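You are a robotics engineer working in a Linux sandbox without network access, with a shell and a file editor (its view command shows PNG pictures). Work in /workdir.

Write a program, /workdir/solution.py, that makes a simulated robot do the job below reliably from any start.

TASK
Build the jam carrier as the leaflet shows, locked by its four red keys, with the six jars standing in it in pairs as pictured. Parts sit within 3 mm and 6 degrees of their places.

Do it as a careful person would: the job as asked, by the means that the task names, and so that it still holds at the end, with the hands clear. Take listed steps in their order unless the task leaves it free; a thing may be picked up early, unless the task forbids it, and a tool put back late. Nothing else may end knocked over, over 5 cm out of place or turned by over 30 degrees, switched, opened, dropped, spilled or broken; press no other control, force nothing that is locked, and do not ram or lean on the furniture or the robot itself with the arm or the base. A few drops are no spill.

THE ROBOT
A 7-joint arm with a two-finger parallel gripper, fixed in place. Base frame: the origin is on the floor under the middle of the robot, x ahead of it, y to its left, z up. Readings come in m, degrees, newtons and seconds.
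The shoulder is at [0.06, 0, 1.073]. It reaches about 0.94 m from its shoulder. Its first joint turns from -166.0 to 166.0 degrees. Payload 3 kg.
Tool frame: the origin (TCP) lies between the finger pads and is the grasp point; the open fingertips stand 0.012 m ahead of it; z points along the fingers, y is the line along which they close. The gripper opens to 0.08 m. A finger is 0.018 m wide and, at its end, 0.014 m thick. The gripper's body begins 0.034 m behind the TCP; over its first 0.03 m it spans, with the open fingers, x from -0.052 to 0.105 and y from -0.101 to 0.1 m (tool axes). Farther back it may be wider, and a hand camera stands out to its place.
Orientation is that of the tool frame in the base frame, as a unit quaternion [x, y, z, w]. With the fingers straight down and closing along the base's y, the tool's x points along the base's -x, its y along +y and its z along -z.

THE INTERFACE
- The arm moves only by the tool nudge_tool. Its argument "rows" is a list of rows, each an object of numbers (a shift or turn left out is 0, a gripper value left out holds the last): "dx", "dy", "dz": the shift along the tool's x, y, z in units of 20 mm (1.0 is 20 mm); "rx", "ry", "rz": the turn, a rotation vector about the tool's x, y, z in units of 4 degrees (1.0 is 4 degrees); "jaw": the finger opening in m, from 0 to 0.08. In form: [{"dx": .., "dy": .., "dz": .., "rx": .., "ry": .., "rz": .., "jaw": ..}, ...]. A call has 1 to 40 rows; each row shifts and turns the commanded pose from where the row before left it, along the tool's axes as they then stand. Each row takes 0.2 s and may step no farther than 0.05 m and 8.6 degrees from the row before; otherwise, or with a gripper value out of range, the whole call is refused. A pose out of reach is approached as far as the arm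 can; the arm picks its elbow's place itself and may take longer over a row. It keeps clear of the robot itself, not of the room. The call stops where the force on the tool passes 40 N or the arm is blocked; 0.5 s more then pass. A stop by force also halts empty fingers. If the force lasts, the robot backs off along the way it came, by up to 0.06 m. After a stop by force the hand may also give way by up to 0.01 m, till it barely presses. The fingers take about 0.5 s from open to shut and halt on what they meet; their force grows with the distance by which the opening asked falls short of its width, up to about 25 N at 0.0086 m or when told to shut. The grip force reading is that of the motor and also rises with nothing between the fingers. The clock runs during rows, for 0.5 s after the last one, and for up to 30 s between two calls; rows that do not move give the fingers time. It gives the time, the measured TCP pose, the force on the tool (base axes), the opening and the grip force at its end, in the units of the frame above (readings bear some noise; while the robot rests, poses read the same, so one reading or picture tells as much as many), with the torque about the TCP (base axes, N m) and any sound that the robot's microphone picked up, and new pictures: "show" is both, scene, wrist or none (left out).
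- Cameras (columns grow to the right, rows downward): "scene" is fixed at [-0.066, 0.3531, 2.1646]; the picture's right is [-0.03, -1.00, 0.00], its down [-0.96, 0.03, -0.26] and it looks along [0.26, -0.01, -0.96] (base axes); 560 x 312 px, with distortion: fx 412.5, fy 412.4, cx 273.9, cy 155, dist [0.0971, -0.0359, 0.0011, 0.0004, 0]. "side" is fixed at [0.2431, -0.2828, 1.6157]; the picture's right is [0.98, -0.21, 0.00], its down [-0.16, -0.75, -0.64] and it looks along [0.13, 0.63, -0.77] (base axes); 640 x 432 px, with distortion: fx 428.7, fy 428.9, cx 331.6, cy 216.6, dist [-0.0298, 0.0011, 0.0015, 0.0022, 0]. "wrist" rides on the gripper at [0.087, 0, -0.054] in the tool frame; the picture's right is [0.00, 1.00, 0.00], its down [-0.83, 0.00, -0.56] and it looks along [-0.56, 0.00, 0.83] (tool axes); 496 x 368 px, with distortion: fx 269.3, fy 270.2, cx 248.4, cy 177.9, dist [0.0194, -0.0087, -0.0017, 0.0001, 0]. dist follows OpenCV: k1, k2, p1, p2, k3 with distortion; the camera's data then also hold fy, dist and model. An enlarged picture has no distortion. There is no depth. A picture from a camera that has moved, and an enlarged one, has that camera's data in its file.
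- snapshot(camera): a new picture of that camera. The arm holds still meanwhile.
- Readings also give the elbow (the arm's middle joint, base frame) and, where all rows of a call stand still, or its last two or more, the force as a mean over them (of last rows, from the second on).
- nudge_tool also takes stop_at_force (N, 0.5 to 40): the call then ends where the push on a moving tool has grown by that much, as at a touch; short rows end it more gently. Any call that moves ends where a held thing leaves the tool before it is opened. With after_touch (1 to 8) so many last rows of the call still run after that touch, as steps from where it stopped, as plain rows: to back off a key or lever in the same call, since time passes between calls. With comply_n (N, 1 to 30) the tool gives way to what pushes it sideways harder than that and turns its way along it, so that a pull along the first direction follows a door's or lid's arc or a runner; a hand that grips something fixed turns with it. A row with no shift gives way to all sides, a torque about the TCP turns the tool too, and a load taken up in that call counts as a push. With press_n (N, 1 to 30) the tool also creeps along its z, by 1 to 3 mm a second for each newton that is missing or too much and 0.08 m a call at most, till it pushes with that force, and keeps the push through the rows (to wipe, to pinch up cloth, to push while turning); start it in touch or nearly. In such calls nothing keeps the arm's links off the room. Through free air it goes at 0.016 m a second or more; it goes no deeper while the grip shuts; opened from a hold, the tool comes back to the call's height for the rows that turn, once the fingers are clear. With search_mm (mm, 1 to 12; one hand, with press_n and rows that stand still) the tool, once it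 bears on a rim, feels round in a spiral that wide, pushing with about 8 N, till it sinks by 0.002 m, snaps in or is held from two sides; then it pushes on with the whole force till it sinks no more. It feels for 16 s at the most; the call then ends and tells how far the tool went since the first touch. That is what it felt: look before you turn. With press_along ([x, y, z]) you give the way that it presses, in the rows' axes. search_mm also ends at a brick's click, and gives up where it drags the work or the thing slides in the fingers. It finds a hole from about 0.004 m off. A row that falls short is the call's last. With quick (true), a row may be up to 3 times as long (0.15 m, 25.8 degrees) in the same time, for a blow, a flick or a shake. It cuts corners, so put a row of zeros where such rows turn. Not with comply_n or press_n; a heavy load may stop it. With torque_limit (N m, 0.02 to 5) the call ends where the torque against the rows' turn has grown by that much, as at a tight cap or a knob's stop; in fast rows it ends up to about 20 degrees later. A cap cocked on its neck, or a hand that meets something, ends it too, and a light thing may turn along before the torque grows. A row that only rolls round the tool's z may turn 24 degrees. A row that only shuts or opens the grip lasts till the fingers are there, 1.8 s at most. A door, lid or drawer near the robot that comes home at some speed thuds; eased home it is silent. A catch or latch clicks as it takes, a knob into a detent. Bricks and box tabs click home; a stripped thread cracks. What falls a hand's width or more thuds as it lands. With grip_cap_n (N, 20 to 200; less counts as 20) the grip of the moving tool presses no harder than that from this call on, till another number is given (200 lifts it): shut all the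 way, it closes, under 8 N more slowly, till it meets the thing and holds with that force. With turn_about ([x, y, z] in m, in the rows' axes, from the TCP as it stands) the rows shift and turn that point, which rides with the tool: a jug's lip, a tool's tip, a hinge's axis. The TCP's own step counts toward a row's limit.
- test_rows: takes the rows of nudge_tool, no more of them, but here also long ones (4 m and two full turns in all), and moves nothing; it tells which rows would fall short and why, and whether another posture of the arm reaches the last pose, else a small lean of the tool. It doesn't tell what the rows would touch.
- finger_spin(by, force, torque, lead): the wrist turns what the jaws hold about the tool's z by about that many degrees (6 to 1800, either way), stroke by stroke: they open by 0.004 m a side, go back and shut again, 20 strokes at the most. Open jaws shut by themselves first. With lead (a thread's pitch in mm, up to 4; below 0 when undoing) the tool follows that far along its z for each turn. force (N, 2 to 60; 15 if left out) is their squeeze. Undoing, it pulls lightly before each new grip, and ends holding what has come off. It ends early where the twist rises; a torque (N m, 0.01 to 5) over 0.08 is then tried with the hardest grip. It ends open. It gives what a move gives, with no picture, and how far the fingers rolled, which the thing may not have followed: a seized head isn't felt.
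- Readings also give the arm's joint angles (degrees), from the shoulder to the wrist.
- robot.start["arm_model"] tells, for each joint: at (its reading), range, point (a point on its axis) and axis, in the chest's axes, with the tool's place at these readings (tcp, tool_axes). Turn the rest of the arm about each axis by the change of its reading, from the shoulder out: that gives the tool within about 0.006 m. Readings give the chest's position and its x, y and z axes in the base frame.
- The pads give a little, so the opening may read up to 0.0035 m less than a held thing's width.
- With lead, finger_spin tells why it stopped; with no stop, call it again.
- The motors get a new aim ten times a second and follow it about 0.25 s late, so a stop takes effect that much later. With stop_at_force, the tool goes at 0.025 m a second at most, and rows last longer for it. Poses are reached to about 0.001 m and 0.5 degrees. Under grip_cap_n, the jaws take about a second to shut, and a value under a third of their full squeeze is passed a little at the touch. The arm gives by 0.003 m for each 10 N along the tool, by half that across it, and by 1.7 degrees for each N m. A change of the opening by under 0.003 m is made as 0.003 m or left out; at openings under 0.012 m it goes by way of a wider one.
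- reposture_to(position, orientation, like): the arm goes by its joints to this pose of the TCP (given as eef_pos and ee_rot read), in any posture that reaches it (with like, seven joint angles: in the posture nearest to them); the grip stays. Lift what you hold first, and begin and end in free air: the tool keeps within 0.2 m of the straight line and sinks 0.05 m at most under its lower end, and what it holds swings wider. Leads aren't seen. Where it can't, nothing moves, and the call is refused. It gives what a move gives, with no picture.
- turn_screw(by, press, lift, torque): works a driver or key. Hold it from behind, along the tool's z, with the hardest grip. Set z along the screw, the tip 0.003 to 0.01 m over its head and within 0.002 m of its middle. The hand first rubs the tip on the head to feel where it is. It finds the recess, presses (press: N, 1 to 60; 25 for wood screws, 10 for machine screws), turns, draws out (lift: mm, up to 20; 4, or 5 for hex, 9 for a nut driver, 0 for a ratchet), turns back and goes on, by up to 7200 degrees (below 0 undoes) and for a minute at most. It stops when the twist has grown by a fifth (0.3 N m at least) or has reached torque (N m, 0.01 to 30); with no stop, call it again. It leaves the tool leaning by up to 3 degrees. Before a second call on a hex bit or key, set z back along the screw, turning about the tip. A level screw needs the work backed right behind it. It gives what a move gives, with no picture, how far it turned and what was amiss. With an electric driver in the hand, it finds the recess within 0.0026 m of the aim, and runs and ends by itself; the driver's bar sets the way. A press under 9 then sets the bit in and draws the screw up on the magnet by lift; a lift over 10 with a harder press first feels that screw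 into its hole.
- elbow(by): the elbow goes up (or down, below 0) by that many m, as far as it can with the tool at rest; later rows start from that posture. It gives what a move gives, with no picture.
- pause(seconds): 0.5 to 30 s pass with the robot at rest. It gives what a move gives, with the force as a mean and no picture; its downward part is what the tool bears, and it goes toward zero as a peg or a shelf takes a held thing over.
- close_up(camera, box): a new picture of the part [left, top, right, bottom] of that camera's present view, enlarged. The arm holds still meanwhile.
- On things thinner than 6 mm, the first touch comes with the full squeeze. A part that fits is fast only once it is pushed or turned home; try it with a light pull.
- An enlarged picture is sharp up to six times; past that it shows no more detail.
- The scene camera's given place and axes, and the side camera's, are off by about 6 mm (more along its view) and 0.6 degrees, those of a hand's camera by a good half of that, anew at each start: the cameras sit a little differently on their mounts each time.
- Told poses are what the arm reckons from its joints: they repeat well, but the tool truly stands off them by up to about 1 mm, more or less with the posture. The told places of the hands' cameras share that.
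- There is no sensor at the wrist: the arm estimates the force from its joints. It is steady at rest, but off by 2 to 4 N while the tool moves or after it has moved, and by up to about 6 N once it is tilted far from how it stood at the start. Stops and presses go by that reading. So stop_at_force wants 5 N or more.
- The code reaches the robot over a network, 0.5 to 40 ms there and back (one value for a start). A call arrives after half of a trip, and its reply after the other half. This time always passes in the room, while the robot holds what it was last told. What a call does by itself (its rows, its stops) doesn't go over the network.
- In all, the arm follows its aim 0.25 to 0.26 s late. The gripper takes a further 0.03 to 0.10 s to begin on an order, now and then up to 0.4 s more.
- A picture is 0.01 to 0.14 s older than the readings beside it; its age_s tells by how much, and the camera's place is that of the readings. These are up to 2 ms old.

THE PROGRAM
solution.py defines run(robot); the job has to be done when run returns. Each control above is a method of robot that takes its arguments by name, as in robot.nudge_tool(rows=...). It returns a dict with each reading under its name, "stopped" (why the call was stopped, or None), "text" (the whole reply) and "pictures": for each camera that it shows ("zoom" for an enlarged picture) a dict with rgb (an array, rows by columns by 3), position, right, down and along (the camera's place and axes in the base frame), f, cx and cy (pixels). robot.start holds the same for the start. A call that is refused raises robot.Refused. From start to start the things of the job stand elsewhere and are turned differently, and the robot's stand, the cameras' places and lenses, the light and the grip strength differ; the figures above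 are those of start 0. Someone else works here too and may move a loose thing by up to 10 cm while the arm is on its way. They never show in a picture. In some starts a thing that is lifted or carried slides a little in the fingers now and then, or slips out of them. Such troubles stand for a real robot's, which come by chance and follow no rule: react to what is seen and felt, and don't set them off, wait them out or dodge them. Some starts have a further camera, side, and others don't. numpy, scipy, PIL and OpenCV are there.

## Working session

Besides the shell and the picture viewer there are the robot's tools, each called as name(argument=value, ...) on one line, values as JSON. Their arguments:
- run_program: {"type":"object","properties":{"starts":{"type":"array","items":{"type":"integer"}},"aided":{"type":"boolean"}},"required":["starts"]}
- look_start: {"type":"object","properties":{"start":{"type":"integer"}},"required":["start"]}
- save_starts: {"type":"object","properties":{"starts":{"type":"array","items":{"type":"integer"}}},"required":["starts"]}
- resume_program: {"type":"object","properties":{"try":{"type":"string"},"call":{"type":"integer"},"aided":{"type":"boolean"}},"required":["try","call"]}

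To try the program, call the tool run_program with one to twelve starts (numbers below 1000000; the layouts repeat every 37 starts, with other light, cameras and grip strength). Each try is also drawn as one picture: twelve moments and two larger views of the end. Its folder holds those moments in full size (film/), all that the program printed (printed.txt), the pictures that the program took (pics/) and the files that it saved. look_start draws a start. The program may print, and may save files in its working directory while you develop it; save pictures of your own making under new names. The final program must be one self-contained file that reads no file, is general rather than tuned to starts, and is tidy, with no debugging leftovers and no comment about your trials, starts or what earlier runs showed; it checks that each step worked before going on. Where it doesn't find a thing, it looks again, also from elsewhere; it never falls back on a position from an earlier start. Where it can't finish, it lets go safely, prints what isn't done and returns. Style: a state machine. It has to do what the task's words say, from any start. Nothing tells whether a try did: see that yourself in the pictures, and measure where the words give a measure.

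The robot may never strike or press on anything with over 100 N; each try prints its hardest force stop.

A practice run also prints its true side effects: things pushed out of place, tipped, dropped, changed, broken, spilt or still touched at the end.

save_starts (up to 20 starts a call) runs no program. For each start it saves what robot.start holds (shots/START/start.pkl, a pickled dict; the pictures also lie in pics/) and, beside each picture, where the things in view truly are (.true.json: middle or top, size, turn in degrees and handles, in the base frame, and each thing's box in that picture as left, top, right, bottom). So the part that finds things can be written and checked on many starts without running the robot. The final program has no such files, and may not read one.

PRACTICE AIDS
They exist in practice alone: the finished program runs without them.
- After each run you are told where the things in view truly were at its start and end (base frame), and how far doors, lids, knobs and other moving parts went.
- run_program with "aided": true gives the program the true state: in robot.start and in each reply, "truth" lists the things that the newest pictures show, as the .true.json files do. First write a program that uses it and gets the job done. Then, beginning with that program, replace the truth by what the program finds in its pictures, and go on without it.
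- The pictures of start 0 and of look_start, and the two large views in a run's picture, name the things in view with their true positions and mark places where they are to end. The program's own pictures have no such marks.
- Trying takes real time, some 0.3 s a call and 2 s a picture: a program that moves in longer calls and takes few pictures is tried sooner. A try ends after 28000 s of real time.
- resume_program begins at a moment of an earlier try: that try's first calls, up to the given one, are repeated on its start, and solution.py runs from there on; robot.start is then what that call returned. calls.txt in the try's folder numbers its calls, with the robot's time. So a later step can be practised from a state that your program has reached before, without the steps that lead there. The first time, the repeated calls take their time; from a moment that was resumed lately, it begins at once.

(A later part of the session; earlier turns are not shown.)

```bash
cd /workdir && ls && cat exp/x_drop.py && wc -l src/*.py && ls runs | tail -5
```

```text
exp
pics
runs
shots
solution.py
src
start0
tools


# ---- development only: let go of things at random to test the recoveries
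DROP = dict(end=0.5, key=0.3, side=0.4, long=0.5, short=0.4, jar=0.2, bar=0.7)
_inj = dict(rng=None, done=set())
def _lose(job, poses):
    arm = job.arm; arm.jaw = min(job.move.width + 9, 80)
    arm.move(*poses); arm.open(arm.jaw); arm.open(0)
    log('   INJECT', job.move.thing.kind.name, 'lowest %.0f' % (apply(arm.tool @ job.held, job.move.thing.shape.corners)[:, 2].min() - job.world.table), 'in carrier', apply(job.in_carrier(), job.move.thing.shape.middle), 'gap %.1f' % arm.gap)
    raise Trouble('let go on purpose')
_lift0, _bring0 = Job.lift, Job.bring
def _lift1(self):
    if _inj['rng'] is None: _inj['rng'] = np.random.default_rng(int(abs(self.arm.mount[:3, 3]).sum() * 1000) + SEED)
    rng, m = _inj['rng'], self.move; key = (len(self.steps), m.thing.kind.name); _inj['at'] = None
    p = [v for k, v in DROP.items() if k in m.thing.kind.name]
    if m.step and key not in _inj['done']:
        _inj['done'].add(key)
        if p and rng.random() < p[0]:
            if rng.random() < 0.25:
                self.go(shifted(self.arm.aim, rng.uniform(15, 80) * Z), speed=60); _lose(self, [shifted(self.arm.aim, 15 * Z)])
            _inj['at'] = rng.uniform(0.1, 0.85)
    return _lift0(self)
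def _bring1(self):
    at, _inj['at'] = _inj.get('at'), None
    if at is None: return _bring0(self)
    arm = self.arm
    def follow(ascent, sweep, descent):
        del arm.follow
        k = max(int(at * (len(sweep) - 1)), 1)
        Arm.follow(arm, ascent, sweep[:k + 1], [])
        _lose(self, list(arm.kinematics.forward(sweep[min(k + 1, len(sweep) - 1):][:4])[0]))
    arm.follow = follow
    return _bring0(self)
Job.lift, Job.bring = _lift1, _bring1
SEED = 0
   287 src/a_geometry.py
   346 src/b_vision.py
   237 src/c_arm.py
   232 src/d_world.py
   366 src/e_plan.py
   665 src/f_job.py
  2133 total
019_start17
019_start4
019_start6
019_start9
020_start9
```

```bash
cd /workdir && cat src/f_job.py
```

```text
# ---------------------------------------------------------------- the job

PATIENCE, MOST_TRIES = 8, 20
SLIDES = ('drag', *BAR_SHOVES)
AROUND = np.vstack([np.eye(3), -np.eye(3)])
SIDEWAYS = ((-40, -65, -15, -95, -125), (40, 65, 15, 95, 125))


class Job:
    """The state machine. Each state is a method that returns the next state, or None at the end."""

    def __init__(self, robot):
        self.robot, self.arm = robot, Arm(robot)
        self.world = World(self.arm.kinematics.shoulder[2] - 333)
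        self.planner = Planner(self.world, self.arm.kinematics)
        self.steps = leaflet_steps()
        self.may_drag = True
        self.move = self.held = self.last_look = None
        self.troubles, self.lost, self.tries = [], [], 0

    def run(self, state):
        while state:
            try:
                state = state()
            except Trouble as trouble:
                self.troubles.append(trouble)
                state = self.recover if len(self.troubles) < PATIENCE + 3 else self.give_up

    # ------------------------------------------------------------ moving

    @property
    def carried(self):
        return None if self.held is None else self.move.thing

    def go(self, *poses, **how):
        if not self.arm.move(*poses, **how):
            raise Trouble(f'the hand did not get through: {self.arm.stopped}')

    def travel(self, goal):
        arm = self.arm
        load = self.carried and (self.carried.shape, self.held)
        route = self.planner.route(arm.aim, arm.joints, goal, max(arm.gap, arm.jaw), self.world.obstacles(self.carried), load)
        if route is None:
            raise Trouble('there is no clear way for the arm')
        if not arm.follow(*route):
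            raise Trouble(f'the arm was stopped on its way: {arm.stopped}')

    def holding(self, T):
        """The tool's pose that brings the held part to a pose in the carrier."""
        return self.world.floor.pose @ T @ inv(self.held)

    def destination(self):
        return self.world.floor.pose @ self.move.entry if self.move.step else self.move.entry

    def in_carrier(self):
        """The held part's pose in the carrier."""
        return inv(self.world.floor.pose) @ self.arm.tool @ self.held

    def put(self, T, up=0.0, **how):
        self.go(self.holding(shifted(T, up * Z)), **how)

    def push(self, T, speed=15):
        """Moves the held part toward a pose in the carrier until it is there or meets something."""
        self.arm.move(self.holding(T), speed=speed, feel=8, free=False)
        self.check_grip()

    def wiggle(self, start, end, swings, strokes):
        """Feeds the held part slowly from one pose to another while swinging it, so that it finds a narrow opening."""
        swings = itertools.cycle([sense * swing for swing in swings for sense in (1, -1)])
        self.put(start, speed=25, free=False)
        poses = [shifted(between(start, end, (k + 1) / (strokes + 1)), next(swings)) for k in range(strokes)] + [end]
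        self.go(*map(self.holding, poses), speed=6.5, free=False)

    def check_grip(self):
        if self.arm.gap < self.move.width / 2:
            raise Trouble(f'the {self.move.thing.kind.name} is not in the fingers')

    # ------------------------------------------------------------ looking

    def outward(self, azimuth, reach):
        return np.r_[self.arm.kinematics.shoulder[:2], self.world.table] + reach * level(azimuth)

    def look_at(self, target, distance, turns, elevations=(56, 68), points=None, thing=None):
        """A picture of a place, from the direction that shows the thing best; turn 0 looks away from the robot."""
        ahead = heading(target - self.arm.kinematics.shoulder)
        tool = self.planner.view(target, distance, [ahead + turn for turn in turns], elevations, thing)
        if tool is None:
            return []
        self.travel(tool)
        if not self.carried and self.arm.gap < 75:
            self.arm.open(80)
        return [self.arm.picture(points)]

    def look_round(self, target, distance, **how):
        return [picture for turns in SIDEWAYS for picture in self.look_at(target, distance, turns, **how)]

    def look_over_table(self, distance=530, turn=0):
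        """Pictures of the whole table, and the middle of what they show."""
        scene = self.robot.start['pictures']['scene']
        eye, along = np.array(scene['position']) * 1000, np.array(scene['along'])
        ahead = heading(eye + along * (self.world.table - eye[2]) / along[2] - self.arm.kinematics.shoulder)
        return self.outward(ahead, 600), [picture for side, reach in ((44, 580), (22, 720), (0, 560), (-22, 720), (-44, 580))
                                          for picture in self.look_at(self.outward(ahead + side, reach), distance, (turn,), (70,))]

    def sight(self, thing, pictures, loose, turn=UPRIGHT):
        """Fits a thing that stands still, taking it to be within `loose` of where it is thought to be, or turned from there."""
        guess = thing.pose @ turn
        guess[2, 3] += thing.corners[:, 2].min() - apply(guess, thing.shape.corners)[:, 2].min()
        yaw = 0.01 if thing.sight is LID else min(np.degrees(loose / thing.shape.radius), 2 * loose)
        return Fit(thing.sight, guess, pictures, (loose, loose, 0.8, 0.3, 0.3, yaw), thing.level_frame,
                   self.world.bodies(thing), thing.kind.colour)

    def see_carrier(self, pictures, slack, but=()):
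        """Finds where the carrier stands now, leaving out some kinds of parts; the slack is along it and across it."""
        world = self.world
        parts = [t for t in world.built() if t.kind not in [*JARS, HANDLE_BAR, RED_KEY, *but]]
        guess = shift(*world.floor.pose[:2, 3], world.table) @ spin(Z, heading(world.floor.pose[:3, 0]))
        fit = Fit(Group([(t.shape, t.seat) for t in parts]), guess, pictures, (*slack, 0.7, 0.1, 0.1, slack[1] / 2),
                  guess, world.bodies(*parts))
        if fit.support < 0.3:
            raise Trouble('the carrier is not where it was', world.floor)
        world.place_carrier(fit.pose)

    def see_bar(self, pictures):
        """Finds how far along the bar hangs in the carrier; tells whether it is there."""
        bar = self.world.bar
        fits = [Fit(BAR, bar.pose, pictures, (along, 1, 1, 0.5, 0.5, 0.5), None, self.world.bodies(bar), HANDLE_BAR.colour)
                for along in (3, 25)]
        fit = max(fits, key=lambda f: f.support - 0.02 * fits.index(f))
        if fit.support > 0.45:
            self.world.note(bar, fit.pose)
        return fit.support > 0.45

    def see_held(self, picture):
        """Finds how the part sits in the fingers, where it can shift and pivot; tells whether it is seen there."""
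        thing, tool = self.move.thing, self.arm.tool
        fits = []
        for shifts, pivot in ((1, 1), (5, 6), (12, 20)):
            if not fits or fits[-1].support < 0.65:
                fits.append(Fit(thing.sight, tool @ self.held, [picture], (shifts, 0.2, shifts, 0.2, pivot, 0.2), tool,
                                self.world.bodies(thing), None if thing.kind in JARS else thing.kind.colour))
        fit = max(fits, key=lambda f: f.support - 0.1 * fits.index(f))
        if fit.support > 0.42:
            self.held, thing.pose = inv(tool) @ fit.pose, fit.pose
        return fit.support > 0.42

    def observe(self, *places, slack=(1.5, 1.5)):
        """Measures the held part and the carrier in one picture that shows the part and these points of the carrier."""
        self.check_grip()
        part = apply(self.in_carrier(), self.move.thing.shape.corners)
        picture = self.arm.picture(apply(self.world.floor.pose, np.vstack([part, *places])))
        if not self.see_held(picture):
            raise Trouble(f'the {self.move.thing.kind.name} is not to be seen in the fingers')
        self.see_carrier([picture], slack)
        return picture

    def expect(self, T, within, points=None):
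        """Checks that the held part, or these points of it, have got to a pose in the carrier."""
        points = self.move.thing.shape.corners if points is None else points
        if np.linalg.norm(apply(self.in_carrier(), points) - apply(T, points), axis=1).max() > within:
            raise Trouble(f'the {self.move.thing.kind.name} does not go in')

    def watch(self, pictures):
        """Checks that the loose things in view are where they were."""
        for thing in self.planner.movable():
            seen = np.concatenate([[]] + [picture.coloured(thing.sight, thing.pose, thing.kind.colour, self.world.bodies(thing))
                                          for picture in pictures])
            if len(seen) > 25 and seen.mean() < 0.25:
                raise Trouble(f'the {thing.kind.name} is not where it was', thing)

    def study(self, thing):
        """Finds from close by how a thing stands or lies."""
        world, middle, size = self.world, thing.middle, thing.shape.radius
        block = world.of(KEY_BLOCK)[0].pose
        for x in BLOCK_HOLES if thing.kind is RED_KEY and middle[2] < world.table + 28 else ():
            if np.linalg.norm((apply(block, (x, 0, 0)) - middle)[:2]) < 14:
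                thing.pose = block @ shift(x, 0, 4)
                return
        pictures = self.look_round(middle, 230 + size, elevations=(48, 58, 70), points=middle + (size + 10) * AROUND, thing=thing)
        T = recognise(thing.kind, pictures, world.known(thing), np.r_[middle[:2], world.table], 25, fallen=True) if pictures else None
        if T is not None:
            thing.pose = T

    # ------------------------------------------------------------ states: finding and fetching

    def survey(self):
        """Looks over the table, calibrates the hand camera and finds everything."""
        world, arm = self.world, self.arm
        world.things.clear()
        again = len(self.troubles)
        middle, pictures = self.look_over_table(530 - 25 * (again % 3), 25 * ((again + 1) % 3 - 1))
        arm.grey = table_grey(pictures)
        for picture in pictures:
            picture.grey, picture.camera = arm.grey, picture.tool @ CAMERA
        floor = recognise(CARRIER_FLOOR, pictures, [], middle, 650)
        if floor is None:
            raise Trouble('the floor is not to be seen')
        for turn, elevation in ((-70, 66), (0, 60), (70, 66)):
            pictures += self.look_at(floor[:3, 3], 400, (turn, 0.7 * turn), (elevation, 76))
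        arm.mount, floor = calibrate(pictures, floor)
        world.table = middle[2] = floor[2, 3]
        for picture in pictures:
            picture.camera = picture.tool @ arm.mount
        world.add(CARRIER_FLOOR, floor)
        for kind in KINDS:
            while len(world.of(kind)) < kind.count:
                behind = self.outward(heading(middle - arm.kinematics.shoulder), 870)
                T = recognise(kind, pictures, world.known(), *((behind, 300) if kind is STANDING_LEAFLET else (middle, 650)))
                if T is None:
                    raise Trouble(f'the {kind.name} is not to be seen')
                world.add(kind, T)
        for key in world.of(RED_KEY):
            self.study(key)
        world.outline = ConvexHull(np.vstack([t.corners[:, :2] for t in world.things])).equations
        self.troubles.clear()
        return self.choose

    def due(self):
        """The next step. The bar's steps go by where it is, so that it is taken up again if it shifts."""
        listed = self.steps[0] if self.steps else None
        if listed and listed.method != 'pin_bar':
            return listed
        if self.world.bar.seat is None:
            return THREAD_BAR
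        off = abs(apply(self.world.bar.seat, BAR.middle)[0])
        return PUSH_BAR if off > 25 else CENTRE_BAR if off > (3 if listed else 1) + 0.2 * self.tries else listed

    def choose(self):
        self.tries += 1
        if self.tries > MOST_TRIES:
            self.troubles.append(Trouble('moving things about leads nowhere'))
        if len(self.troubles) >= PATIENCE or self.tries > MOST_TRIES:
            return self.give_up
        step = self.due()
        if step is None:
            return self.inspect
        self.move = self.planner.next_move(step, self.may_drag)
        if self.move is None:
            self.lost += [t for t in self.world.of(step.kind) if t.seat is None]
            raise Trouble(f'no way is found to bring the {step.kind.name} to its place')
        self.world.note(self.move.thing, self.move.thing.pose @ self.move.turn)
        return self.locate

    def locate(self):
        """Comes down over the thing, looking twice on the way."""
        arm, move, thing = self.arm, self.move, self.move.thing
        arm.jaw = move.width + JAW_ROOM
        self.travel(shifted(thing.pose @ move.hold, HOVER * Z))
        self.watch([arm.picture()])
        pictures = []
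        for height, loose in ((35, 5), (25, 1.5)):
            pictures.append(arm.picture(np.vstack([thing.corners + d for d in 2 * loose * AROUND])))
            fit = self.sight(thing, pictures, loose)
            other = fit if thing.kind.double is None else self.sight(thing, pictures, loose, thing.kind.double)
            if other.support > max(fit.support + 0.1, 0.55):
                thing.pose = other.pose
                raise Trouble(f'the {thing.kind.name} is turned another way than it seemed')
            if fit.latest < 0.35:
                raise Trouble(f'the {thing.kind.name} is not where it was', thing)
            thing.pose = fit.pose
            self.go(shifted(thing.pose @ move.hold, height * Z), speed=4 * height)
        return self.grip

    def grip(self):
        arm, move, thing = self.arm, self.move, self.move.thing
        goal = thing.pose @ move.hold
        if thing.corners[:, 2].max() < self.world.table + 12:
            arm.move(shifted(goal, -4 * Z), speed=15, feel=6, free=False)
            self.go(shifted(arm.tool, 0.5 * Z), free=False)
        else:
            arm.move(goal, speed=25, feel=10)
        if apart(arm.tool, goal)[0] > 3.5:
            raise Trouble(f'the fingers met something on their way to the {thing.kind.name}', thing)
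        arm.open(0)
        if abs(arm.gap - move.width + 0.7) > 1.5 + 0.06 * move.width:
            raise Trouble(f'the fingers have not got the {thing.kind.name}', thing)
        off = six_of(inv(arm.tool) @ thing.pose @ move.hold) * (1, 0, 1, 0, 1, 0)
        self.held = motion(off) @ inv(move.hold)
        return getattr(self, move.method) if move.method in SLIDES else self.lift

    def lift(self):
        self.go(shifted(self.arm.aim, 30 * Z), speed=50)
        self.go(shifted(self.arm.aim, (HOVER - 30) * Z))
        self.check_grip()
        return self.carry

    def carry(self):
        """Looks at the part in the fingers; one that has slid too far there is put down to be taken anew."""
        move = self.move
        seen = self.see_held(self.arm.picture(apply(self.arm.tool @ self.held, move.thing.shape.corners)))
        room = self.world.obstacles(move.thing).clearance(self.destination() @ inv(self.held), move.width)
< truncated lines 294-360 >
...pply(move.seat, END.corners[END.corners[:, 2] < 30]), apply(move.entry, END.corners)
        self.observe(*near)
        self.put(move.entry, 5, speed=100)
        self.put(move.entry, -1, speed=10, free=False)
        arm.open(move.width + 5)
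        self.go(arm.tool)
        arm.open(0)
        standing = self.in_carrier()
        self.held = inv(arm.tool) @ floor.pose @ shift(*standing[:2, 3]) @ spin(Z, heading(standing[:3, 0]))
        height = arm.tool[2, 3] - 0.3

        def slide(out, **how):
            now = self.in_carrier()
            goal = shift(*(move.seat[:3, 3] + out * outward)) @ spin(Z, heading(move.seat[:3, 0]) - heading(now[:3, 0]))
            tool = floor.pose @ goal @ shift(*-now[:2, 3]) @ inv(floor.pose) @ arm.tool
            arm.move(shifted(tool, (height - tool[2, 3]) * Z), free=False, speed=20, **how)

        self.observe(*near)
        slide(40)
        for out, within in ((24, 6), (-4, 3.5)):
            slide(out, feel=8)
            self.observe(*near, slack=(5, 1.5))
            self.expect(shifted(move.seat, max(out, 0) * outward), within, [(-24, 0, 18), (24, 0, 18)])
        return self.release

    def drop_key(self):
        """Slides a key down the end's face into the tenon; pushing it against that face also closes the joint."""
        seat = self.move.seat
        outward = unit(seat[:3, 3] * (1, 1, 0))
        hole = apply(seat, box(-20, 20, -28, 28, 10, 20).corners)
        tipped = pose(None, seat[:3, 3]) @ spin(np.cross(Z, outward), 2) @ pose(seat[:3, :3])
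        for up in (45, 27):
            self.put(shifted(tipped, 4 * outward), up, speed=2 * up)
            self.observe(hole, slack=(0.3, 1.5))
        flush = shifted(tipped, -3 * outward)
        self.put(flush, 22.5, speed=12, free=False)
        self.wiggle(shifted(flush, 21 * Z), shifted(flush, 16.5 * Z - 1.5 * outward), [1.2 * Y], 6)
        self.push(shifted(seat, 4 * Z - 4.5 * outward))
        self.expect(shifted(seat, 4 * Z - 4.5 * outward), 3)
        return self.release

    def lower_in(self, narrows, within=2.5):
        """Lowers the held part to its entry, wiggling it through each narrow: the height, and the ways to swing."""
        move = self.move
        seat = apply(move.seat, move.thing.shape.corners)
        self.observe(seat)
        self.put(move.seat, narrows[0][0] + 12, speed=70)
        self.observe(seat)
        for height, swings in narrows:
            self.wiggle(shifted(move.seat, (height + 1) * Z), shifted(move.seat, (height - 4.5) * Z), swings, 4 + 2 * len(swings))
        self.push(move.entry)
        self.observe(seat, slack=(0.4, 0.4))
        self.expect(move.entry, within)
        return self.release

    def hang_side(self):
        self.observe(apply(self.move.seat, SIDE.corners))
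        self.put(self.move.seat, 55, speed=100)
        return self.lower_in([(23, [1.2 * X, 1.1 * Y])])

    def set_divider(self):
        return self.lower_in([(6, [1.1 * Y])])

    def cross_divider(self):
        return self.lower_in([(46, [1.3 * Y]), (18, [1.1 * X])])

    def stand_jar(self):
        seat = self.move.seat
        cell = apply(seat, box(-45, 45, -45, 45, 0, 46).corners)
        self.observe(cell)
        self.put(seat, 56, speed=80)
        self.observe(cell)
        self.push(seat, speed=25)
        self.expect(seat, 4)
        return self.release

    def thread_bar(self):
        """Feeds the bar through the first end until it lies balanced there."""
        move = self.move
        hole = apply(move.seat, box(-8, 8, -25, 25, -15, 31).corners)
        for up in (25, 0):
            self.put(move.entry, up, speed=80)
            self.observe(hole)
        self.wiggle(move.seat @ shift(-134), move.seat @ shift(-125), [1.5 * Z], 10)
        self.push(move.seat @ shift(-110))
        self.observe(hole, slack=(4, 1.5))
        self.expect(move.seat @ shift(-110), 5)
        self.push(move.seat @ shift(2), speed=25)
        self.expect(move.seat @ shift(2), 4)
        return self.release

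    def push_bar(self):
        """Feeds the bar on through the second end."""
        seat = self.move.seat
        self.put(seat @ shift(min((inv(seat) @ self.in_carrier())[0, 3] + 5, -46)), speed=15, free=False)
        self.put(seat @ shift(-46), speed=25, free=False)
        self.observe(apply(seat, box(85, 105, -25, 25, -15, 31).corners))
        self.wiggle(seat @ shift(-39), seat @ shift(-30), [1.5 * Z], 10)
        self.push(seat @ shift(3.5))
        self.expect(seat @ shift(3.5), 4)
        return self.rock_bar(self.holding(seat), seat[:3, 0])

    def centre_bar(self):
        off = apply(self.move.thing.seat, BAR.middle)[0]
        return self.rock_bar(shifted(self.arm.aim, -off * self.world.floor.pose[:3, 0]), np.sign(off) * X)

    def rock_bar(self, tool, side):
        """Brings the bar to rest from one side with a few strokes to and fro, which leave both ends upright."""
        for swing in (-2, 1.3, 0):
            self.go(shifted(tool, swing * self.world.floor.pose[:3, :3] @ side), speed=10, free=False)
        return self.release

    def pin_bar(self):
        """Sets a key into the bar's hole and draws the bar to the middle with it."""
        world, seat, bar = self.world, self.move.seat, self.world.bar
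        hole = apply(seat, box(-22, 22, -25, 25, 4, 35).corners)
        for up in (48, 28):
            self.put(shifted(seat, 5 * unit(seat[:3, 3] * (1, 1, 0))), up, speed=2 * up)
            picture = self.observe(hole, slack=(0.3, 1))
            fit = Fit(BAR, bar.pose, [picture], (1.2, 0.5, 1.5, 0.3, 0.1, 0.2), None, world.bodies(bar), HANDLE_BAR.colour)
            bar.pose, bar.seat = fit.pose, inv(world.floor.pose) @ fit.pose
        goal = pose(seat[:3, :3], min(apply(bar.seat, [(-108.5, 0, -4), (108.5, 0, -4)]),
                                      key=lambda point: np.linalg.norm(point - seat[:3, 3])))
        self.wiggle(shifted(goal, 21 * Z), shifted(goal, 14.5 * Z), [1.2 * Y, 1.3 * X], 12)
        self.push(shifted(goal, 11 * Z))
        self.expect(shifted(goal, 11 * Z), 3)
        self.push(shifted(seat, 3 * Z))
        self.expect(shifted(seat, 3 * Z), 2.5)
        return self.release

    # ------------------------------------------------------------ states: checking and mending

    def let_go(self, room=5):
        arm, thing = self.arm, self.move.thing
        self.world.note(thing, arm.tool @ self.held)
        self.held = None
        arm.open(self.move.width + room)

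    def release(self):
        self.let_go(5 if self.move.step else 10)
        return self.withdraw

    def withdraw(self):
        arm = self.arm
        self.go(shifted(arm.aim, 25 * Z), speed=40)
        self.last_look = arm.picture(np.vstack([self.move.thing.corners + 20 * d for d in AROUND]))
        self.go(shifted(arm.aim, (HOVER - 25) * Z - arm.aim[:3, 2] * (8, 8, 0)))
        return self.verify

    def verify(self):
        """Looks whether the thing has stayed where it was put."""
        world, move, thing = self.world, self.move, self.move.thing
        if move.step is None and thing is not world.floor:
            thing.pose = move.entry
            fit = self.sight(thing, [self.last_look], 3)
            if fit.support < 0.35:
                raise Trouble(f'the {thing.kind.name} has not stayed where it was put', thing)
            thing.pose = fit.pose
            return self.choose
        self.may_drag = False
        if move.step:
            world.note(thing, world.floor.pose @ move.seat)
        pictures = self.look_round(thing.middle, 300, thing=thing)
        self.see_carrier(pictures + [self.last_look], (6, 3), but=[CARRIER_END])
        if move.step and thing is not world.bar:
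            fit = self.measure(thing, move.seat, pictures + [self.last_look])
            thing.pose = fit.pose
            if not self.seated(thing, move.seat, fit, move.step.within):
                raise Trouble(f'the {thing.kind.name} is not in its place', thing if fit.support < 0.35 else None)
            self.count_in(move)
        if world.bar.seat is not None and not self.see_bar(pictures):
            raise Trouble('the bar is not in its place', world.bar)
        self.troubles.clear()
        self.watch(pictures)
        return self.choose

    def count_in(self, move):
        """Notes that a step is done."""
        move.thing.seat = move.seat
        self.world.place_carrier(self.world.floor.pose)
        self.steps.remove(move.step)
        self.troubles, self.tries = [], 0

    def measure(self, thing, seat, pictures):
        """Fits a part at or above its seat."""
        fits = []
        for up, loose in ((0, 1.5), (0, 5), (15, 7)):
            if not fits or fits[-1].support < 0.55:
                turn = min(np.degrees(loose / thing.shape.radius), 1.5 * loose)
                fits.append(Fit(thing.kind.sight, self.world.floor.pose @ shifted(seat, up * Z), pictures,
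                                (loose, loose, loose, turn, turn, 0.01 if thing.kind in JARS else turn), None,
                                self.world.bodies(thing), thing.kind.colour))
        return max(fits, key=lambda f: f.support - 0.1 * fits.index(f))

    def seated(self, thing, seat, fit, within):
        middle = shift(*thing.shape.middle)
        off = six_of(inv(self.world.floor.pose @ seat @ middle) @ fit.pose @ middle)
        return fit.support > 0.35 and np.hypot(*off[:2]) < within and -5 < off[2] < 3 and np.linalg.norm(off[3:]) < 2 * within

    def inspect(self):
        """Looks at the finished carrier from both sides and tells what is amiss."""
        world = self.world
        middle = apply(world.floor.pose, (0, 0, 80))
        ahead = heading(middle - self.arm.kinematics.shoulder)
        pictures = []
        for side in (-125, -55, 55, 125):
            turn = heading(world.floor.pose[:3, 0]) + side - ahead
            pictures += self.look_at(middle, 340, (turn, turn - 15, turn + 15), (50, 62, 74, 86))
        self.see_carrier(pictures, (4, 3), but=[CARRIER_END])
        if self.see_bar(pictures) and self.due():
            return self.choose
        for thing in world.built():
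            fit = self.measure(thing, thing.seat, pictures)
            if fit.seen > 30 and not self.seated(thing, thing.seat, fit, 5):
                print(f'The {thing.kind.name} does not look as if it is in its place.')
        return None

    def back_off(self):
        """Draws the hand out of where it is, with the part if it still has it."""
        arm, move = self.arm, self.move
        if self.carried and arm.gap < move.width / 2:
            self.lost.append(self.carried)
            self.let_go()
        elif self.carried and move.method in SLIDES:
            self.let_go()
        elif self.carried and move.step:
            back = (move.entry[:3, 3] - move.seat[:3, 3]) * (1, 1, 0)
            way = (move.entry[:3, 3] - self.in_carrier()[:3, 3]) @ unit(back)
            if 0 < way < np.linalg.norm(back) + 10 and arm.tool[2, 3] < self.holding(move.entry)[2, 3] + 10:
                arm.move(shifted(arm.tool, way * self.world.floor.pose[:3, :3] @ unit(back)), speed=25, free=False)
        elif not self.carried and move and arm.jaw == 0:
            arm.open(max(arm.gap + 6, move.width + JAW_ROOM))
        rise = np.clip(self.world.table + 230 - arm.tool[2, 3], 30, HOVER)
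        arm.move(shifted(arm.tool, 25 * Z), speed=30, free=False)
        arm.move(shifted(arm.tool, (rise - 25) * Z - arm.tool[:3, 2] * (8, 8, 0)), speed=100)

    def recover(self):
        if self.troubles[-1].lost:
            self.lost.append(self.troubles[-1].lost)
        if self.move and self.move.method == 'pin_bar' and self.carried and self.arm.gap > 8:
            self.lost.append(self.world.bar)
        self.back_off()
        return self.resume

    def resume(self):
        """Takes up the job again where it can; a part that keeps giving trouble is put down to be taken anew."""
        if self.world.outline is None:
            return self.survey
        outdated = self.carried and self.move.step and self.move.step is not self.due()
        if outdated or self.carried and (len(self.troubles) % 3 == 0 or len(self.troubles) >= PATIENCE):
            return self.put_away
        return self.search if self.lost else self.carry if self.carried else self.choose

    def put_away(self):
        move = self.planner.park(self.carried, [Hold(0, inv(self.held), self.move.width)])
        if move is None:
            raise Trouble(f'there is no place to put the {self.carried.kind.name} down')
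        self.move = move
        return self.bring

    def search(self):
        """Looks for a thing that has been moved or has fallen: first near where it was, then all over the table."""
        world, move, thing = self.world, self.move, self.lost[0]
        place = np.r_[thing.middle[:2], world.table]
        distance = 400 - 45 * (len(self.troubles) % 3)
        pictures = self.look_round(place, distance, elevations=(58, 72)) + self.look_at(place, distance, (0, 30, -30), (80,))
        self.lost = [t for t in self.lost if t is not thing]
        if thing is world.bar and thing.seat is not None and self.see_bar(pictures):
            return self.resume
        if move and move.step in self.steps and move.thing is thing:
            fit = self.measure(thing, move.seat, pictures)
            if fit.support > 0.55 and fit.seen > 20 and self.seated(thing, move.seat, fit, move.step.within):
                self.count_in(move)
                return self.resume
        T = recognise(thing.kind, pictures, world.known(thing), place, 200, fallen=True) if pictures else None
        if T is None:
            middle, more = self.look_over_table()
            T = recognise(thing.kind, pictures + more, world.known(thing), middle, 650, fallen=True)
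        if T is None:
            raise Trouble(f'the {thing.kind.name} is not to be found', thing)
        if thing is world.floor:
            world.place_carrier(min((T @ turn for turn in BOTH_WAYS), key=lambda found: apart(found, thing.pose)[1]))
        else:
            thing.pose, thing.seat = T, None
            self.study(thing)
            world.note(thing, thing.pose)
        self.watch(pictures)
        return self.resume

    def give_up(self):
        """Sets down what is in the hand, lifts the hand and tells what is left to do."""
        arm = self.arm
        if self.carried:
            arm.move(shifted(arm.tool, (self.world.table - arm.tool[2, 3]) * Z), speed=25, feel=8, free=False)
            self.let_go(10)
        self.back_off()
        left = [step.kind.name for step in self.steps]
        if len(left) > 2 or self.due() in (THREAD_BAR, PUSH_BAR, CENTRE_BAR):
            left.append(HANDLE_BAR.name)
        print(f'Stopped because {self.troubles[-1]}. Not done:', ', '.join(left) or 'the last look')
        return None


def run(robot):
    job = Job(robot)
    job.run(job.survey)
```

```bash
cd /workdir && cat src/d_world.py
```

```text
# ---------------------------------------------------------------- the things

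UPRIGHT = np.eye(4)
BOTH_WAYS = (UPRIGHT, spin(Z, 180))


def grasp(x, z, lean=0.0, back=0.0):
    """The tool's pose on a part, closing along the part's y. A positive lean lifts the camera."""
    return shift(x, 0, z) @ DOWN @ spin(Y, lean) @ shift(0, 0, -back)


def resting(shape, turn):
    """The pose of a shape that lies on the table, turned so."""
    return shifted(turn, -apply(turn, shape.corners)[:, 2].min() * Z)


# A grasp with its cost and the width of what it grips; the planner adds the part's turn and the goal that suit it.
Hold = collections.namedtuple('Hold', 'cost pose width turn goal', defaults=(0, 0))
JAW_ROOM = 14


class Kind:
    """A sort of thing: how it looks, the grasps that build it in and the hand's span round it.

    `rests` are the ways it can be put down, the handiest first; `regrips` are further grasps to turn it from one to another.
    `double` is a turn after which it looks nearly the same.
    """

    def __init__(self, name, shape, colour, count=1, grasps=(), regrips=(), rests=(), period=180, sight=None, span=(0, 0),
                 double=None):
        self.name, self.shape, self.colour, self.count, self.sight = name, shape, colour, count, sight or shape
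        self.grasps, self.regrips, self.period, self.double = list(grasps), list(regrips), period, double
        self.rests = [UPRIGHT] + [resting(shape, turn) for turn in rests]
        self.reach = np.array([(x, y, 0) for x in (-1, 0, 1) for y in (-1, 0, 1)]) * np.r_[span, 0]
        self.turns = [spin(Z, a) for a in range(0, 360, max(period, 10))]


ON_EDGE, ON_FACE, ON_HEAD = spin(Y, 90), spin(X, 90), spin(X, 180)
KEY_GRASPS = [Hold(cost, grasp(x, z, lean), 16) for cost, x, z, lean in (
    (0, -5, 35, 0), (0.3, -6, 35, -20), (0.5, -8, 38, -41), (0.5, -10, 38, -38), (1, -10.5, 38, -42), (1, 0, 41, 0),
    (1, 3, 35, 25), (1.5, 8, 37, 45), (1, -10, 33, -60), (1, -8, 30, -75), (1.5, -7, 30, -90), (2, 10, 33, 60), (2, 7, 30, 90))]
KEY_REGRIPS = [Hold(hold.cost + 1, spin(Z, 90) @ hold.pose, 16) for hold in KEY_GRASPS + [
    Hold(cost, grasp(x, z, lean), 16) for cost, x, z, lean in ((2, -9.5, 8, -118), (3, 9.5, 7, 143), (2, 0, 8, 180))]]
JAR_GRASPS = [Hold(abs(lean) / 15, grasp(0, 72, lean, abs(lean) / 20), 45) for lean in (0, 8, 15, -15, 22, 30, -30, 45, -45)]
JAR_REGRIPS = [Hold(2 + abs(abs(lean) - 50) / 20, grasp(0, z, lean, 5), 52)
               for z, lean in ((47, 45), (47, -45), (45, 60), (45, -60), (45, 75), (25, 135), (25, -135))]
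END_GRASPS = [Hold(abs(lean) / 8, grasp(0, 152, lean), 10) for lean in (0, 10, -10, 20, -20, 30, -30, 45, -45, 60, -60)]
END_REGRIPS = [Hold(8 + lean / 20 + back / 4, spin(Z, 90) @ grasp(0, 146, sense * lean, back), width) for sense in (1, -1)
               for lean, back, width in ((20, 0, 62), (35, 0, 62), (50, 0, 62), (50, 14, 54), (70, 10.5, 57))]
BAR_GRASPS = [Hold(abs(lean + 18) / 10, grasp(-20, 15, lean, abs(lean) / 10), 20) for lean in (-18, -10, 0, 15, 30)]
ROLLED = shift(0, 0, 8) @ inv(ON_FACE) @ shift(0, 0, -8)
BAR_REGRIPS = [Hold(3 + abs(lean) / 10, ROLLED @ grasp(x, 16, lean, abs(lean) / 10), 16) for x in (0, 30) for lean in (0, 20, -20, 40)]


def plate(name, shape, colour, count, grasps):
    """A kind of thin plate. One that lies flat is taken by its edges, stood on end in the rack and then taken by its faces."""
    _, half, height = shape.high
    faces = [Hold(3, grasp(x, height - 5, lean), 2 * half) for x in (0, 15, -15) for lean in (45, -45, 30, -30)]
    edges = [Hold(4 + abs(lean) / 30, shift(0, 0, height / 2) @ inv(ON_FACE) @ grasp(10, up - half, lean), height)
             for lean, up in ((0, 13), (10, 14.4), (-10, 14.4), (25, 15.7), (-25, 15.7), (40, 16), (-40, 16))]
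    return Kind(name, shape, colour, count, [Hold(cost, hold, 2 * half) for cost, hold in grasps], faces + edges, [ON_EDGE, ON_FACE])


CARRIER_FLOOR = Kind('floor', FLOOR, 'wood', 1, [Hold(0, grasp(x, 20) @ turn, 48) for x in (-111, 111) for turn in BOTH_WAYS])
CARRIER_END = Kind('end', END, 'wood', 2, END_GRASPS, END_REGRIPS, [ON_FACE])
CARRIER_SIDE = plate('side', SIDE, 'green', 2, [(abs(x + 33) / 20 + abs(lean) / 8, grasp(x, 38, lean))
                                                for x in (-33, -10, 15) for lean in (0, 15, -15)])
LONG_DIVIDER = plate('long divider', LONG, 'wood', 1, [(abs(x - 22) / 4, grasp(x, 35)) for x in (20, 22, 24)])
SHORT_DIVIDER = plate('short divider', SHORT, 'wood', 2, [(0, grasp(x, 39, lean)) for x in (35, 38, 41) for lean in (38, 42, 46, 50)])
HANDLE_BAR = Kind('bar', BAR, 'wood', 1, BAR_GRASPS, BAR_REGRIPS, [ON_FACE], span=(55, 105), double=ROLLED)
HANDLE_BAR.turns += [turn @ resting(BAR, ON_HEAD) for turn in BOTH_WAYS]
RED_KEY = Kind('key', KEY, 'red', 4, KEY_GRASPS, KEY_REGRIPS, [ON_EDGE, ON_FACE, ON_HEAD], span=(50, 50), double=spin(Z, 90))
JARS = [Kind(name + ' jar', JAR, colour, 2, JAR_GRASPS, JAR_REGRIPS, [ON_EDGE, ON_HEAD], period=1, sight=LID)
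        for name, colour in (('damson', 'purple'), ('quince', 'yellow'), ('tomato', 'red'))]
RACK_OF_ENDS = Kind('rack of the ends', END_RACK, 'brown')
RACK_OF_SIDES = Kind('rack of the sides', SIDE_RACK, 'brown')
KEY_BLOCK = Kind('key block', BLOCK, 'wood')
STANDING_LEAFLET = Kind('leaflet', LEAFLET, 'paper', period=360)
KINDS = [CARRIER_FLOOR, RACK_OF_SIDES, RACK_OF_ENDS, *JARS, KEY_BLOCK, HANDLE_BAR, STANDING_LEAFLET, RED_KEY]
RACKED = {RACK_OF_ENDS: [(CARRIER_END, 0, -25), (CARRIER_END, 0, 25)],
          RACK_OF_SIDES: [(CARRIER_SIDE, 0, 20), (CARRIER_SIDE, 0, 60), (LONG_DIVIDER, 0, -20),
                          (SHORT_DIVIDER, -71, -60), (SHORT_DIVIDER, 71, -60)]}
SLOTS = {CARRIER_SIDE: (20, 60), LONG_DIVIDER: (-20, -60), SHORT_DIVIDER: (-20, -60)}


class Thing:
    """`seat` is the pose in the carrier, once the thing is built in."""

    def __init__(self, kind, T):
        self.kind, self.shape, self.pose, self.seat = kind, kind.shape, T, None

    @property
    def middle(self):
        return apply(self.pose, self.shape.middle)

    @property
    def corners(self):
        return apply(self.pose, self.shape.corners)

    @property
    def stance(self):
        """The number of the rest that the thing is in; one more than there are if it is tilted."""
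        likeness = [max(self.pose[2, :3] @ (rest @ turn)[2, :3] for turn in self.kind.turns) for rest in self.kind.rests]
        return int(np.argmax(likeness + [0.98]))

    @property
    def sight(self):
        """The part of the shape by which the thing is best seen."""
        return self.kind.sight if self.pose[2, 2] > 0.9 else self.shape

    @property
    def level_frame(self):
        """A frame at the thing's middle with z up and x along the thing."""
        along = self.pose[:3, 0] if abs(self.pose[2, 0]) < 0.7 else self.pose[:3, 2]
        return shift(*self.middle) @ spin(Z, heading(along))


class World:
    """What is known of the things on the table."""

    def __init__(self, table):
        self.table, self.things = table, []
        self.floor = self.outline = None

    def of(self, kind):
        return [t for t in self.things if t.kind is kind]

    def built(self):
        return [t for t in self.things if t.seat is not None]

    def bodies(self, *but):
        return [(t.shape, t.pose) for t in self.things if t not in but]

    def known(self, *but):
        return [(t.shape, t.pose, t.kind.colour) for t in self.things if t not in but]

    def obstacles(self, *but):
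        return Obstacles(self.bodies(*but), self.table)

    def add(self, kind, T):
        thing = Thing(kind, T)
        self.things.append(thing)
        self.things += [Thing(part, T @ shift(x, y, 8)) for part, x, y in RACKED.get(kind, ())]
        if kind is CARRIER_FLOOR:
            self.floor, thing.seat = thing, UPRIGHT
        return thing

    @property
    def bar(self):
        return self.of(HANDLE_BAR)[0]

    def note(self, thing, T):
        """Takes note of a thing's pose. The bar counts as built in wherever it hangs in an end."""
        if thing is self.floor:
            self.place_carrier(T)
        thing.pose = T
        if thing.kind is HANDLE_BAR:
            seat = inv(self.floor.pose) @ T
            thing.seat = seat if (np.abs(apply(seat, BAR.middle) - (0, 0, 136)) < (110, 8, 8)).all() else None

    def place_carrier(self, T):
        for thing in self.built():
            thing.pose = T @ thing.seat

    def inside(self, points, beyond=0.0):
        """How far each point is within the outline of the things as first found, widened on the sides away from the robot."""
        normals, offsets = self.outline[:, :2], self.outline[:, 2]
        return -(points[..., :2] @ normals.T + offsets - beyond * (offsets < 0)).max(-1)


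def calibrate(pictures, floor):
    """The hand camera's true mount and the floor's pose: roughly from the floor's edges, then with the finger pads' too."""
    still = copy.copy(pictures[0])
    still.rgb, still.maps, still.tool, still.in_front = np.median([p.rgb for p in pictures], 0), {}, UPRIGHT, []
    slack, best = np.array([4, 4, 7, 0.4, 0.4, 0.4, 20, 20, 20, 0.01, 0.01, 10]), np.zeros(12)

    def placed(picture, x):
        picture.camera = picture.tool @ CAMERA @ motion(x[:6])
        return UPRIGHT if picture is still else floor @ motion(x[6:])

    def misses(x):
        return np.concatenate([x / slack] + [weight * (edges.predicted(placed(edges.picture, x)) - found)
                                             for edges, found, weight in sightings])

    for used, loose in ((pictures, 5), (pictures + [still], 2)):
        sightings = []
        for picture in used:
            shape, spacing, weight = (PADS, 2.0, 3) if picture is still else (FLOOR, 4.0, 1)
            fit = Fit(shape, placed(picture, best), [picture], (loose, loose, 5, 0.3, 0.3, loose / 5))
            if fit.support > 0.4 and fit.seen > 20:
                edges = Edges(picture, shape, fit.pose, spacing=spacing).read()
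                found, merit = edges.match(np.zeros(edges.count), 0.5)
                sightings.append((edges, found, np.sqrt(merit * weight)))
        for _ in range(4):
            miss, J = slopes(lambda d: misses(best + d), 12)
            best = best - np.linalg.lstsq(J, miss, rcond=None)[0]
    if len(sightings) < 5 or sightings[-1][0].picture is not still or misses(best).std() > 0.7:
        raise Trouble('the pictures of the floor do not agree')
    return CAMERA @ motion(best[:6]), floor @ motion(best[6:])


def table_grey(pictures):
    """The colour cast of the camera, from the grey table that fills most of its view."""
    chroma = np.vstack([p.chroma()[::4, ::4].reshape(-1, 2) + p.grey for p in pictures])
    grey = np.zeros(2)
    for reach in (0.2, 0.1, 0.06):
        grey = np.median(chroma[np.linalg.norm(chroma - grey, axis=1) < reach], 0)
    return tuple(grey)


def recognise(kind, pictures, known, middle, radius, fallen=False):
    """The likeliest pose of a thing of that kind on a patch of the table, or None."""
    def search(shape, colour, where=middle, reach=radius, least=0.45):
        rests = kind.rests if fallen or kind is RED_KEY else kind.rests[:1]
        patch, fits = Search(pictures, colour, known, where, reach), []
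        for most, tumbled in [(2, False), (4, False), (8, False)] + [(4, True)] * fallen:
            if not any(fit.merit > least + 0.15 + 0.2 * tumbled for fit in fits):
                for fit in patch.best(shape, rests, kind.period if len(rests) == 1 else 360, most, tumbled):
                    fit.merit -= 0.06 * tumbled
                    fits += [fit] * bool(fit.support > least / 2)
        best = max(fits, key=lambda fit: fit.merit, default=None)
        return best.pose if best and best.merit > least else None

    if kind is RACK_OF_ENDS:
        return search(RACKED_ENDS, 'wood')
    if kind is RACK_OF_SIDES:
        plate = search(RACK_PLATE, 'brown', least=0.1)
        sides = None if plate is None else search(RACKED_SIDES, 'green', plate[:3, 3], 120, 0.3)
        return None if sides is None else min(sides, sides @ shift(0, 80) @ spin(Z, 180), key=lambda T: apart(T, plate)[0])
    return search(kind.shape, kind.colour, least=0.2 if kind in JARS else 0.45)
```

```bash
cd /workdir && sed -n 290,365p src/f_job.py
```

```text
        """Looks at the part in the fingers; one that has slid too far there is put down to be taken anew."""
        move = self.move
        seen = self.see_held(self.arm.picture(apply(self.arm.tool @ self.held, move.thing.shape.corners)))
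        room = self.world.obstacles(move.thing).clearance(self.destination() @ inv(self.held), move.width)
        return self.bring if room > -1.5 and (seen or move.step is None) else self.put_away

    def bring(self):
        move = self.move
        hovers = [shifted(self.destination() @ askew @ inv(self.held), HOVER * Z)
                  for askew in (move.step.askew if move.step else [UPRIGHT])]
        self.travel(hovers[self.arm.kinematics.solve(hovers)[1].argmax()])
        return getattr(self, move.method)

    # ------------------------------------------------------------ states: placing

    def drag(self):
        """Slides the floor over the table to the site."""
        world = self.world
        to_hand = inv(world.floor.pose) @ self.arm.aim
        self.go(*[T @ to_hand for T in self.planner.drag_path(self.move.entry)[1:]], speed=50)
        self.may_drag = False
        return self.release

    def set_down(self):
        arm, thing = self.arm, self.move.thing
        seen = self.see_held(arm.picture(apply(arm.tool @ self.held, thing.shape.corners)))
        tool = self.move.entry @ inv(self.held)
        self.go(shifted(tool, (12 if seen else 40) * Z), speed=80)
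        arm.move(shifted(tool, -0.5 * Z), speed=12, feel=8, free=False)
        self.check_grip()
        return self.roll_over if thing.kind is HANDLE_BAR and abs(self.move.entry[2, 2]) < 0.5 else self.release

    def roll_over(self):
        """Tips the bar from its side onto its face, with one fingertip that follows its upper edge."""
        arm, move = self.arm, self.move
        self.let_go(24)
        start, obstacles = shifted(arm.tool, (self.world.table + 26.5 - arm.tool[2, 3]) * Z), self.world.obstacles(move.thing)
        across = unit(np.cross(Z, move.entry[:3, 0]))
        way = max(across, -across, key=lambda side: obstacles.clearance(shifted(start, 35 * side), arm.gap))
        touch = shifted(start, ((arm.gap - move.width) / 2 + 1) * way)
        self.go(start, speed=25)
        self.go(*[shifted(touch, far * way + up * Z) for far, up in ((0, 0), (4.5, 3.6), (10, 6), (16, 6.8), (20, 6.8))], speed=12)
        edge = shift(*move.thing.middle[:2], self.world.table) @ shift(*8 * way)
        move.entry = move.thing.pose = edge @ spin(np.cross(Z, way), 90) @ inv(edge) @ move.entry
        return self.withdraw

    def slot_in(self):
        """Stands a plate in a slot of its rack."""
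        move, rack, floor = self.move, self.world.of(RACK_OF_SIDES)[0], self.world.floor
        in_rack, pictures = inv(rack.pose) @ move.entry, []
        for up in (HOVER, 60, 28):
            self.put(inv(floor.pose) @ rack.pose @ in_rack, up, speed=2 * up)
            pictures.append(self.arm.picture())
            self.see_held(pictures[-1])
            pictures[-1].in_front.append((move.thing.shape, move.thing.pose))
            fit = self.sight(rack, pictures, 1.5)
            if fit.support > 0.4:
                rack.pose = fit.pose
        move.entry = rack.pose @ in_rack
        place, across = inv(floor.pose) @ move.entry, rack.pose[:3, 1] @ floor.pose[:3, :3]
        self.wiggle(shifted(place, 19 * Z), shifted(place, 12.5 * Z), [1.2 * across, 2.4 * across], 12)
        self.push(place)
        self.see_held(self.arm.picture())
        self.expect(place, 5)
        return self.release

    def slide_on(self):
        """Stands an end on the table before the tenon, takes it anew as it stands, and slides it home."""
        arm, move, floor = self.arm, self.move, self.world.floor
        outward = unit(move.entry[:3, 3] - move.seat[:3, 3])
        near = apply(move.seat, END.corners[END.corners[:, 2] < 30]), apply(move.entry, END.corners)
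        self.observe(*near)
        self.put(move.entry, 5, speed=100)
        self.put(move.entry, -1, speed=10, free=False)
        arm.open(move.width + 5)
        self.go(arm.tool)
```

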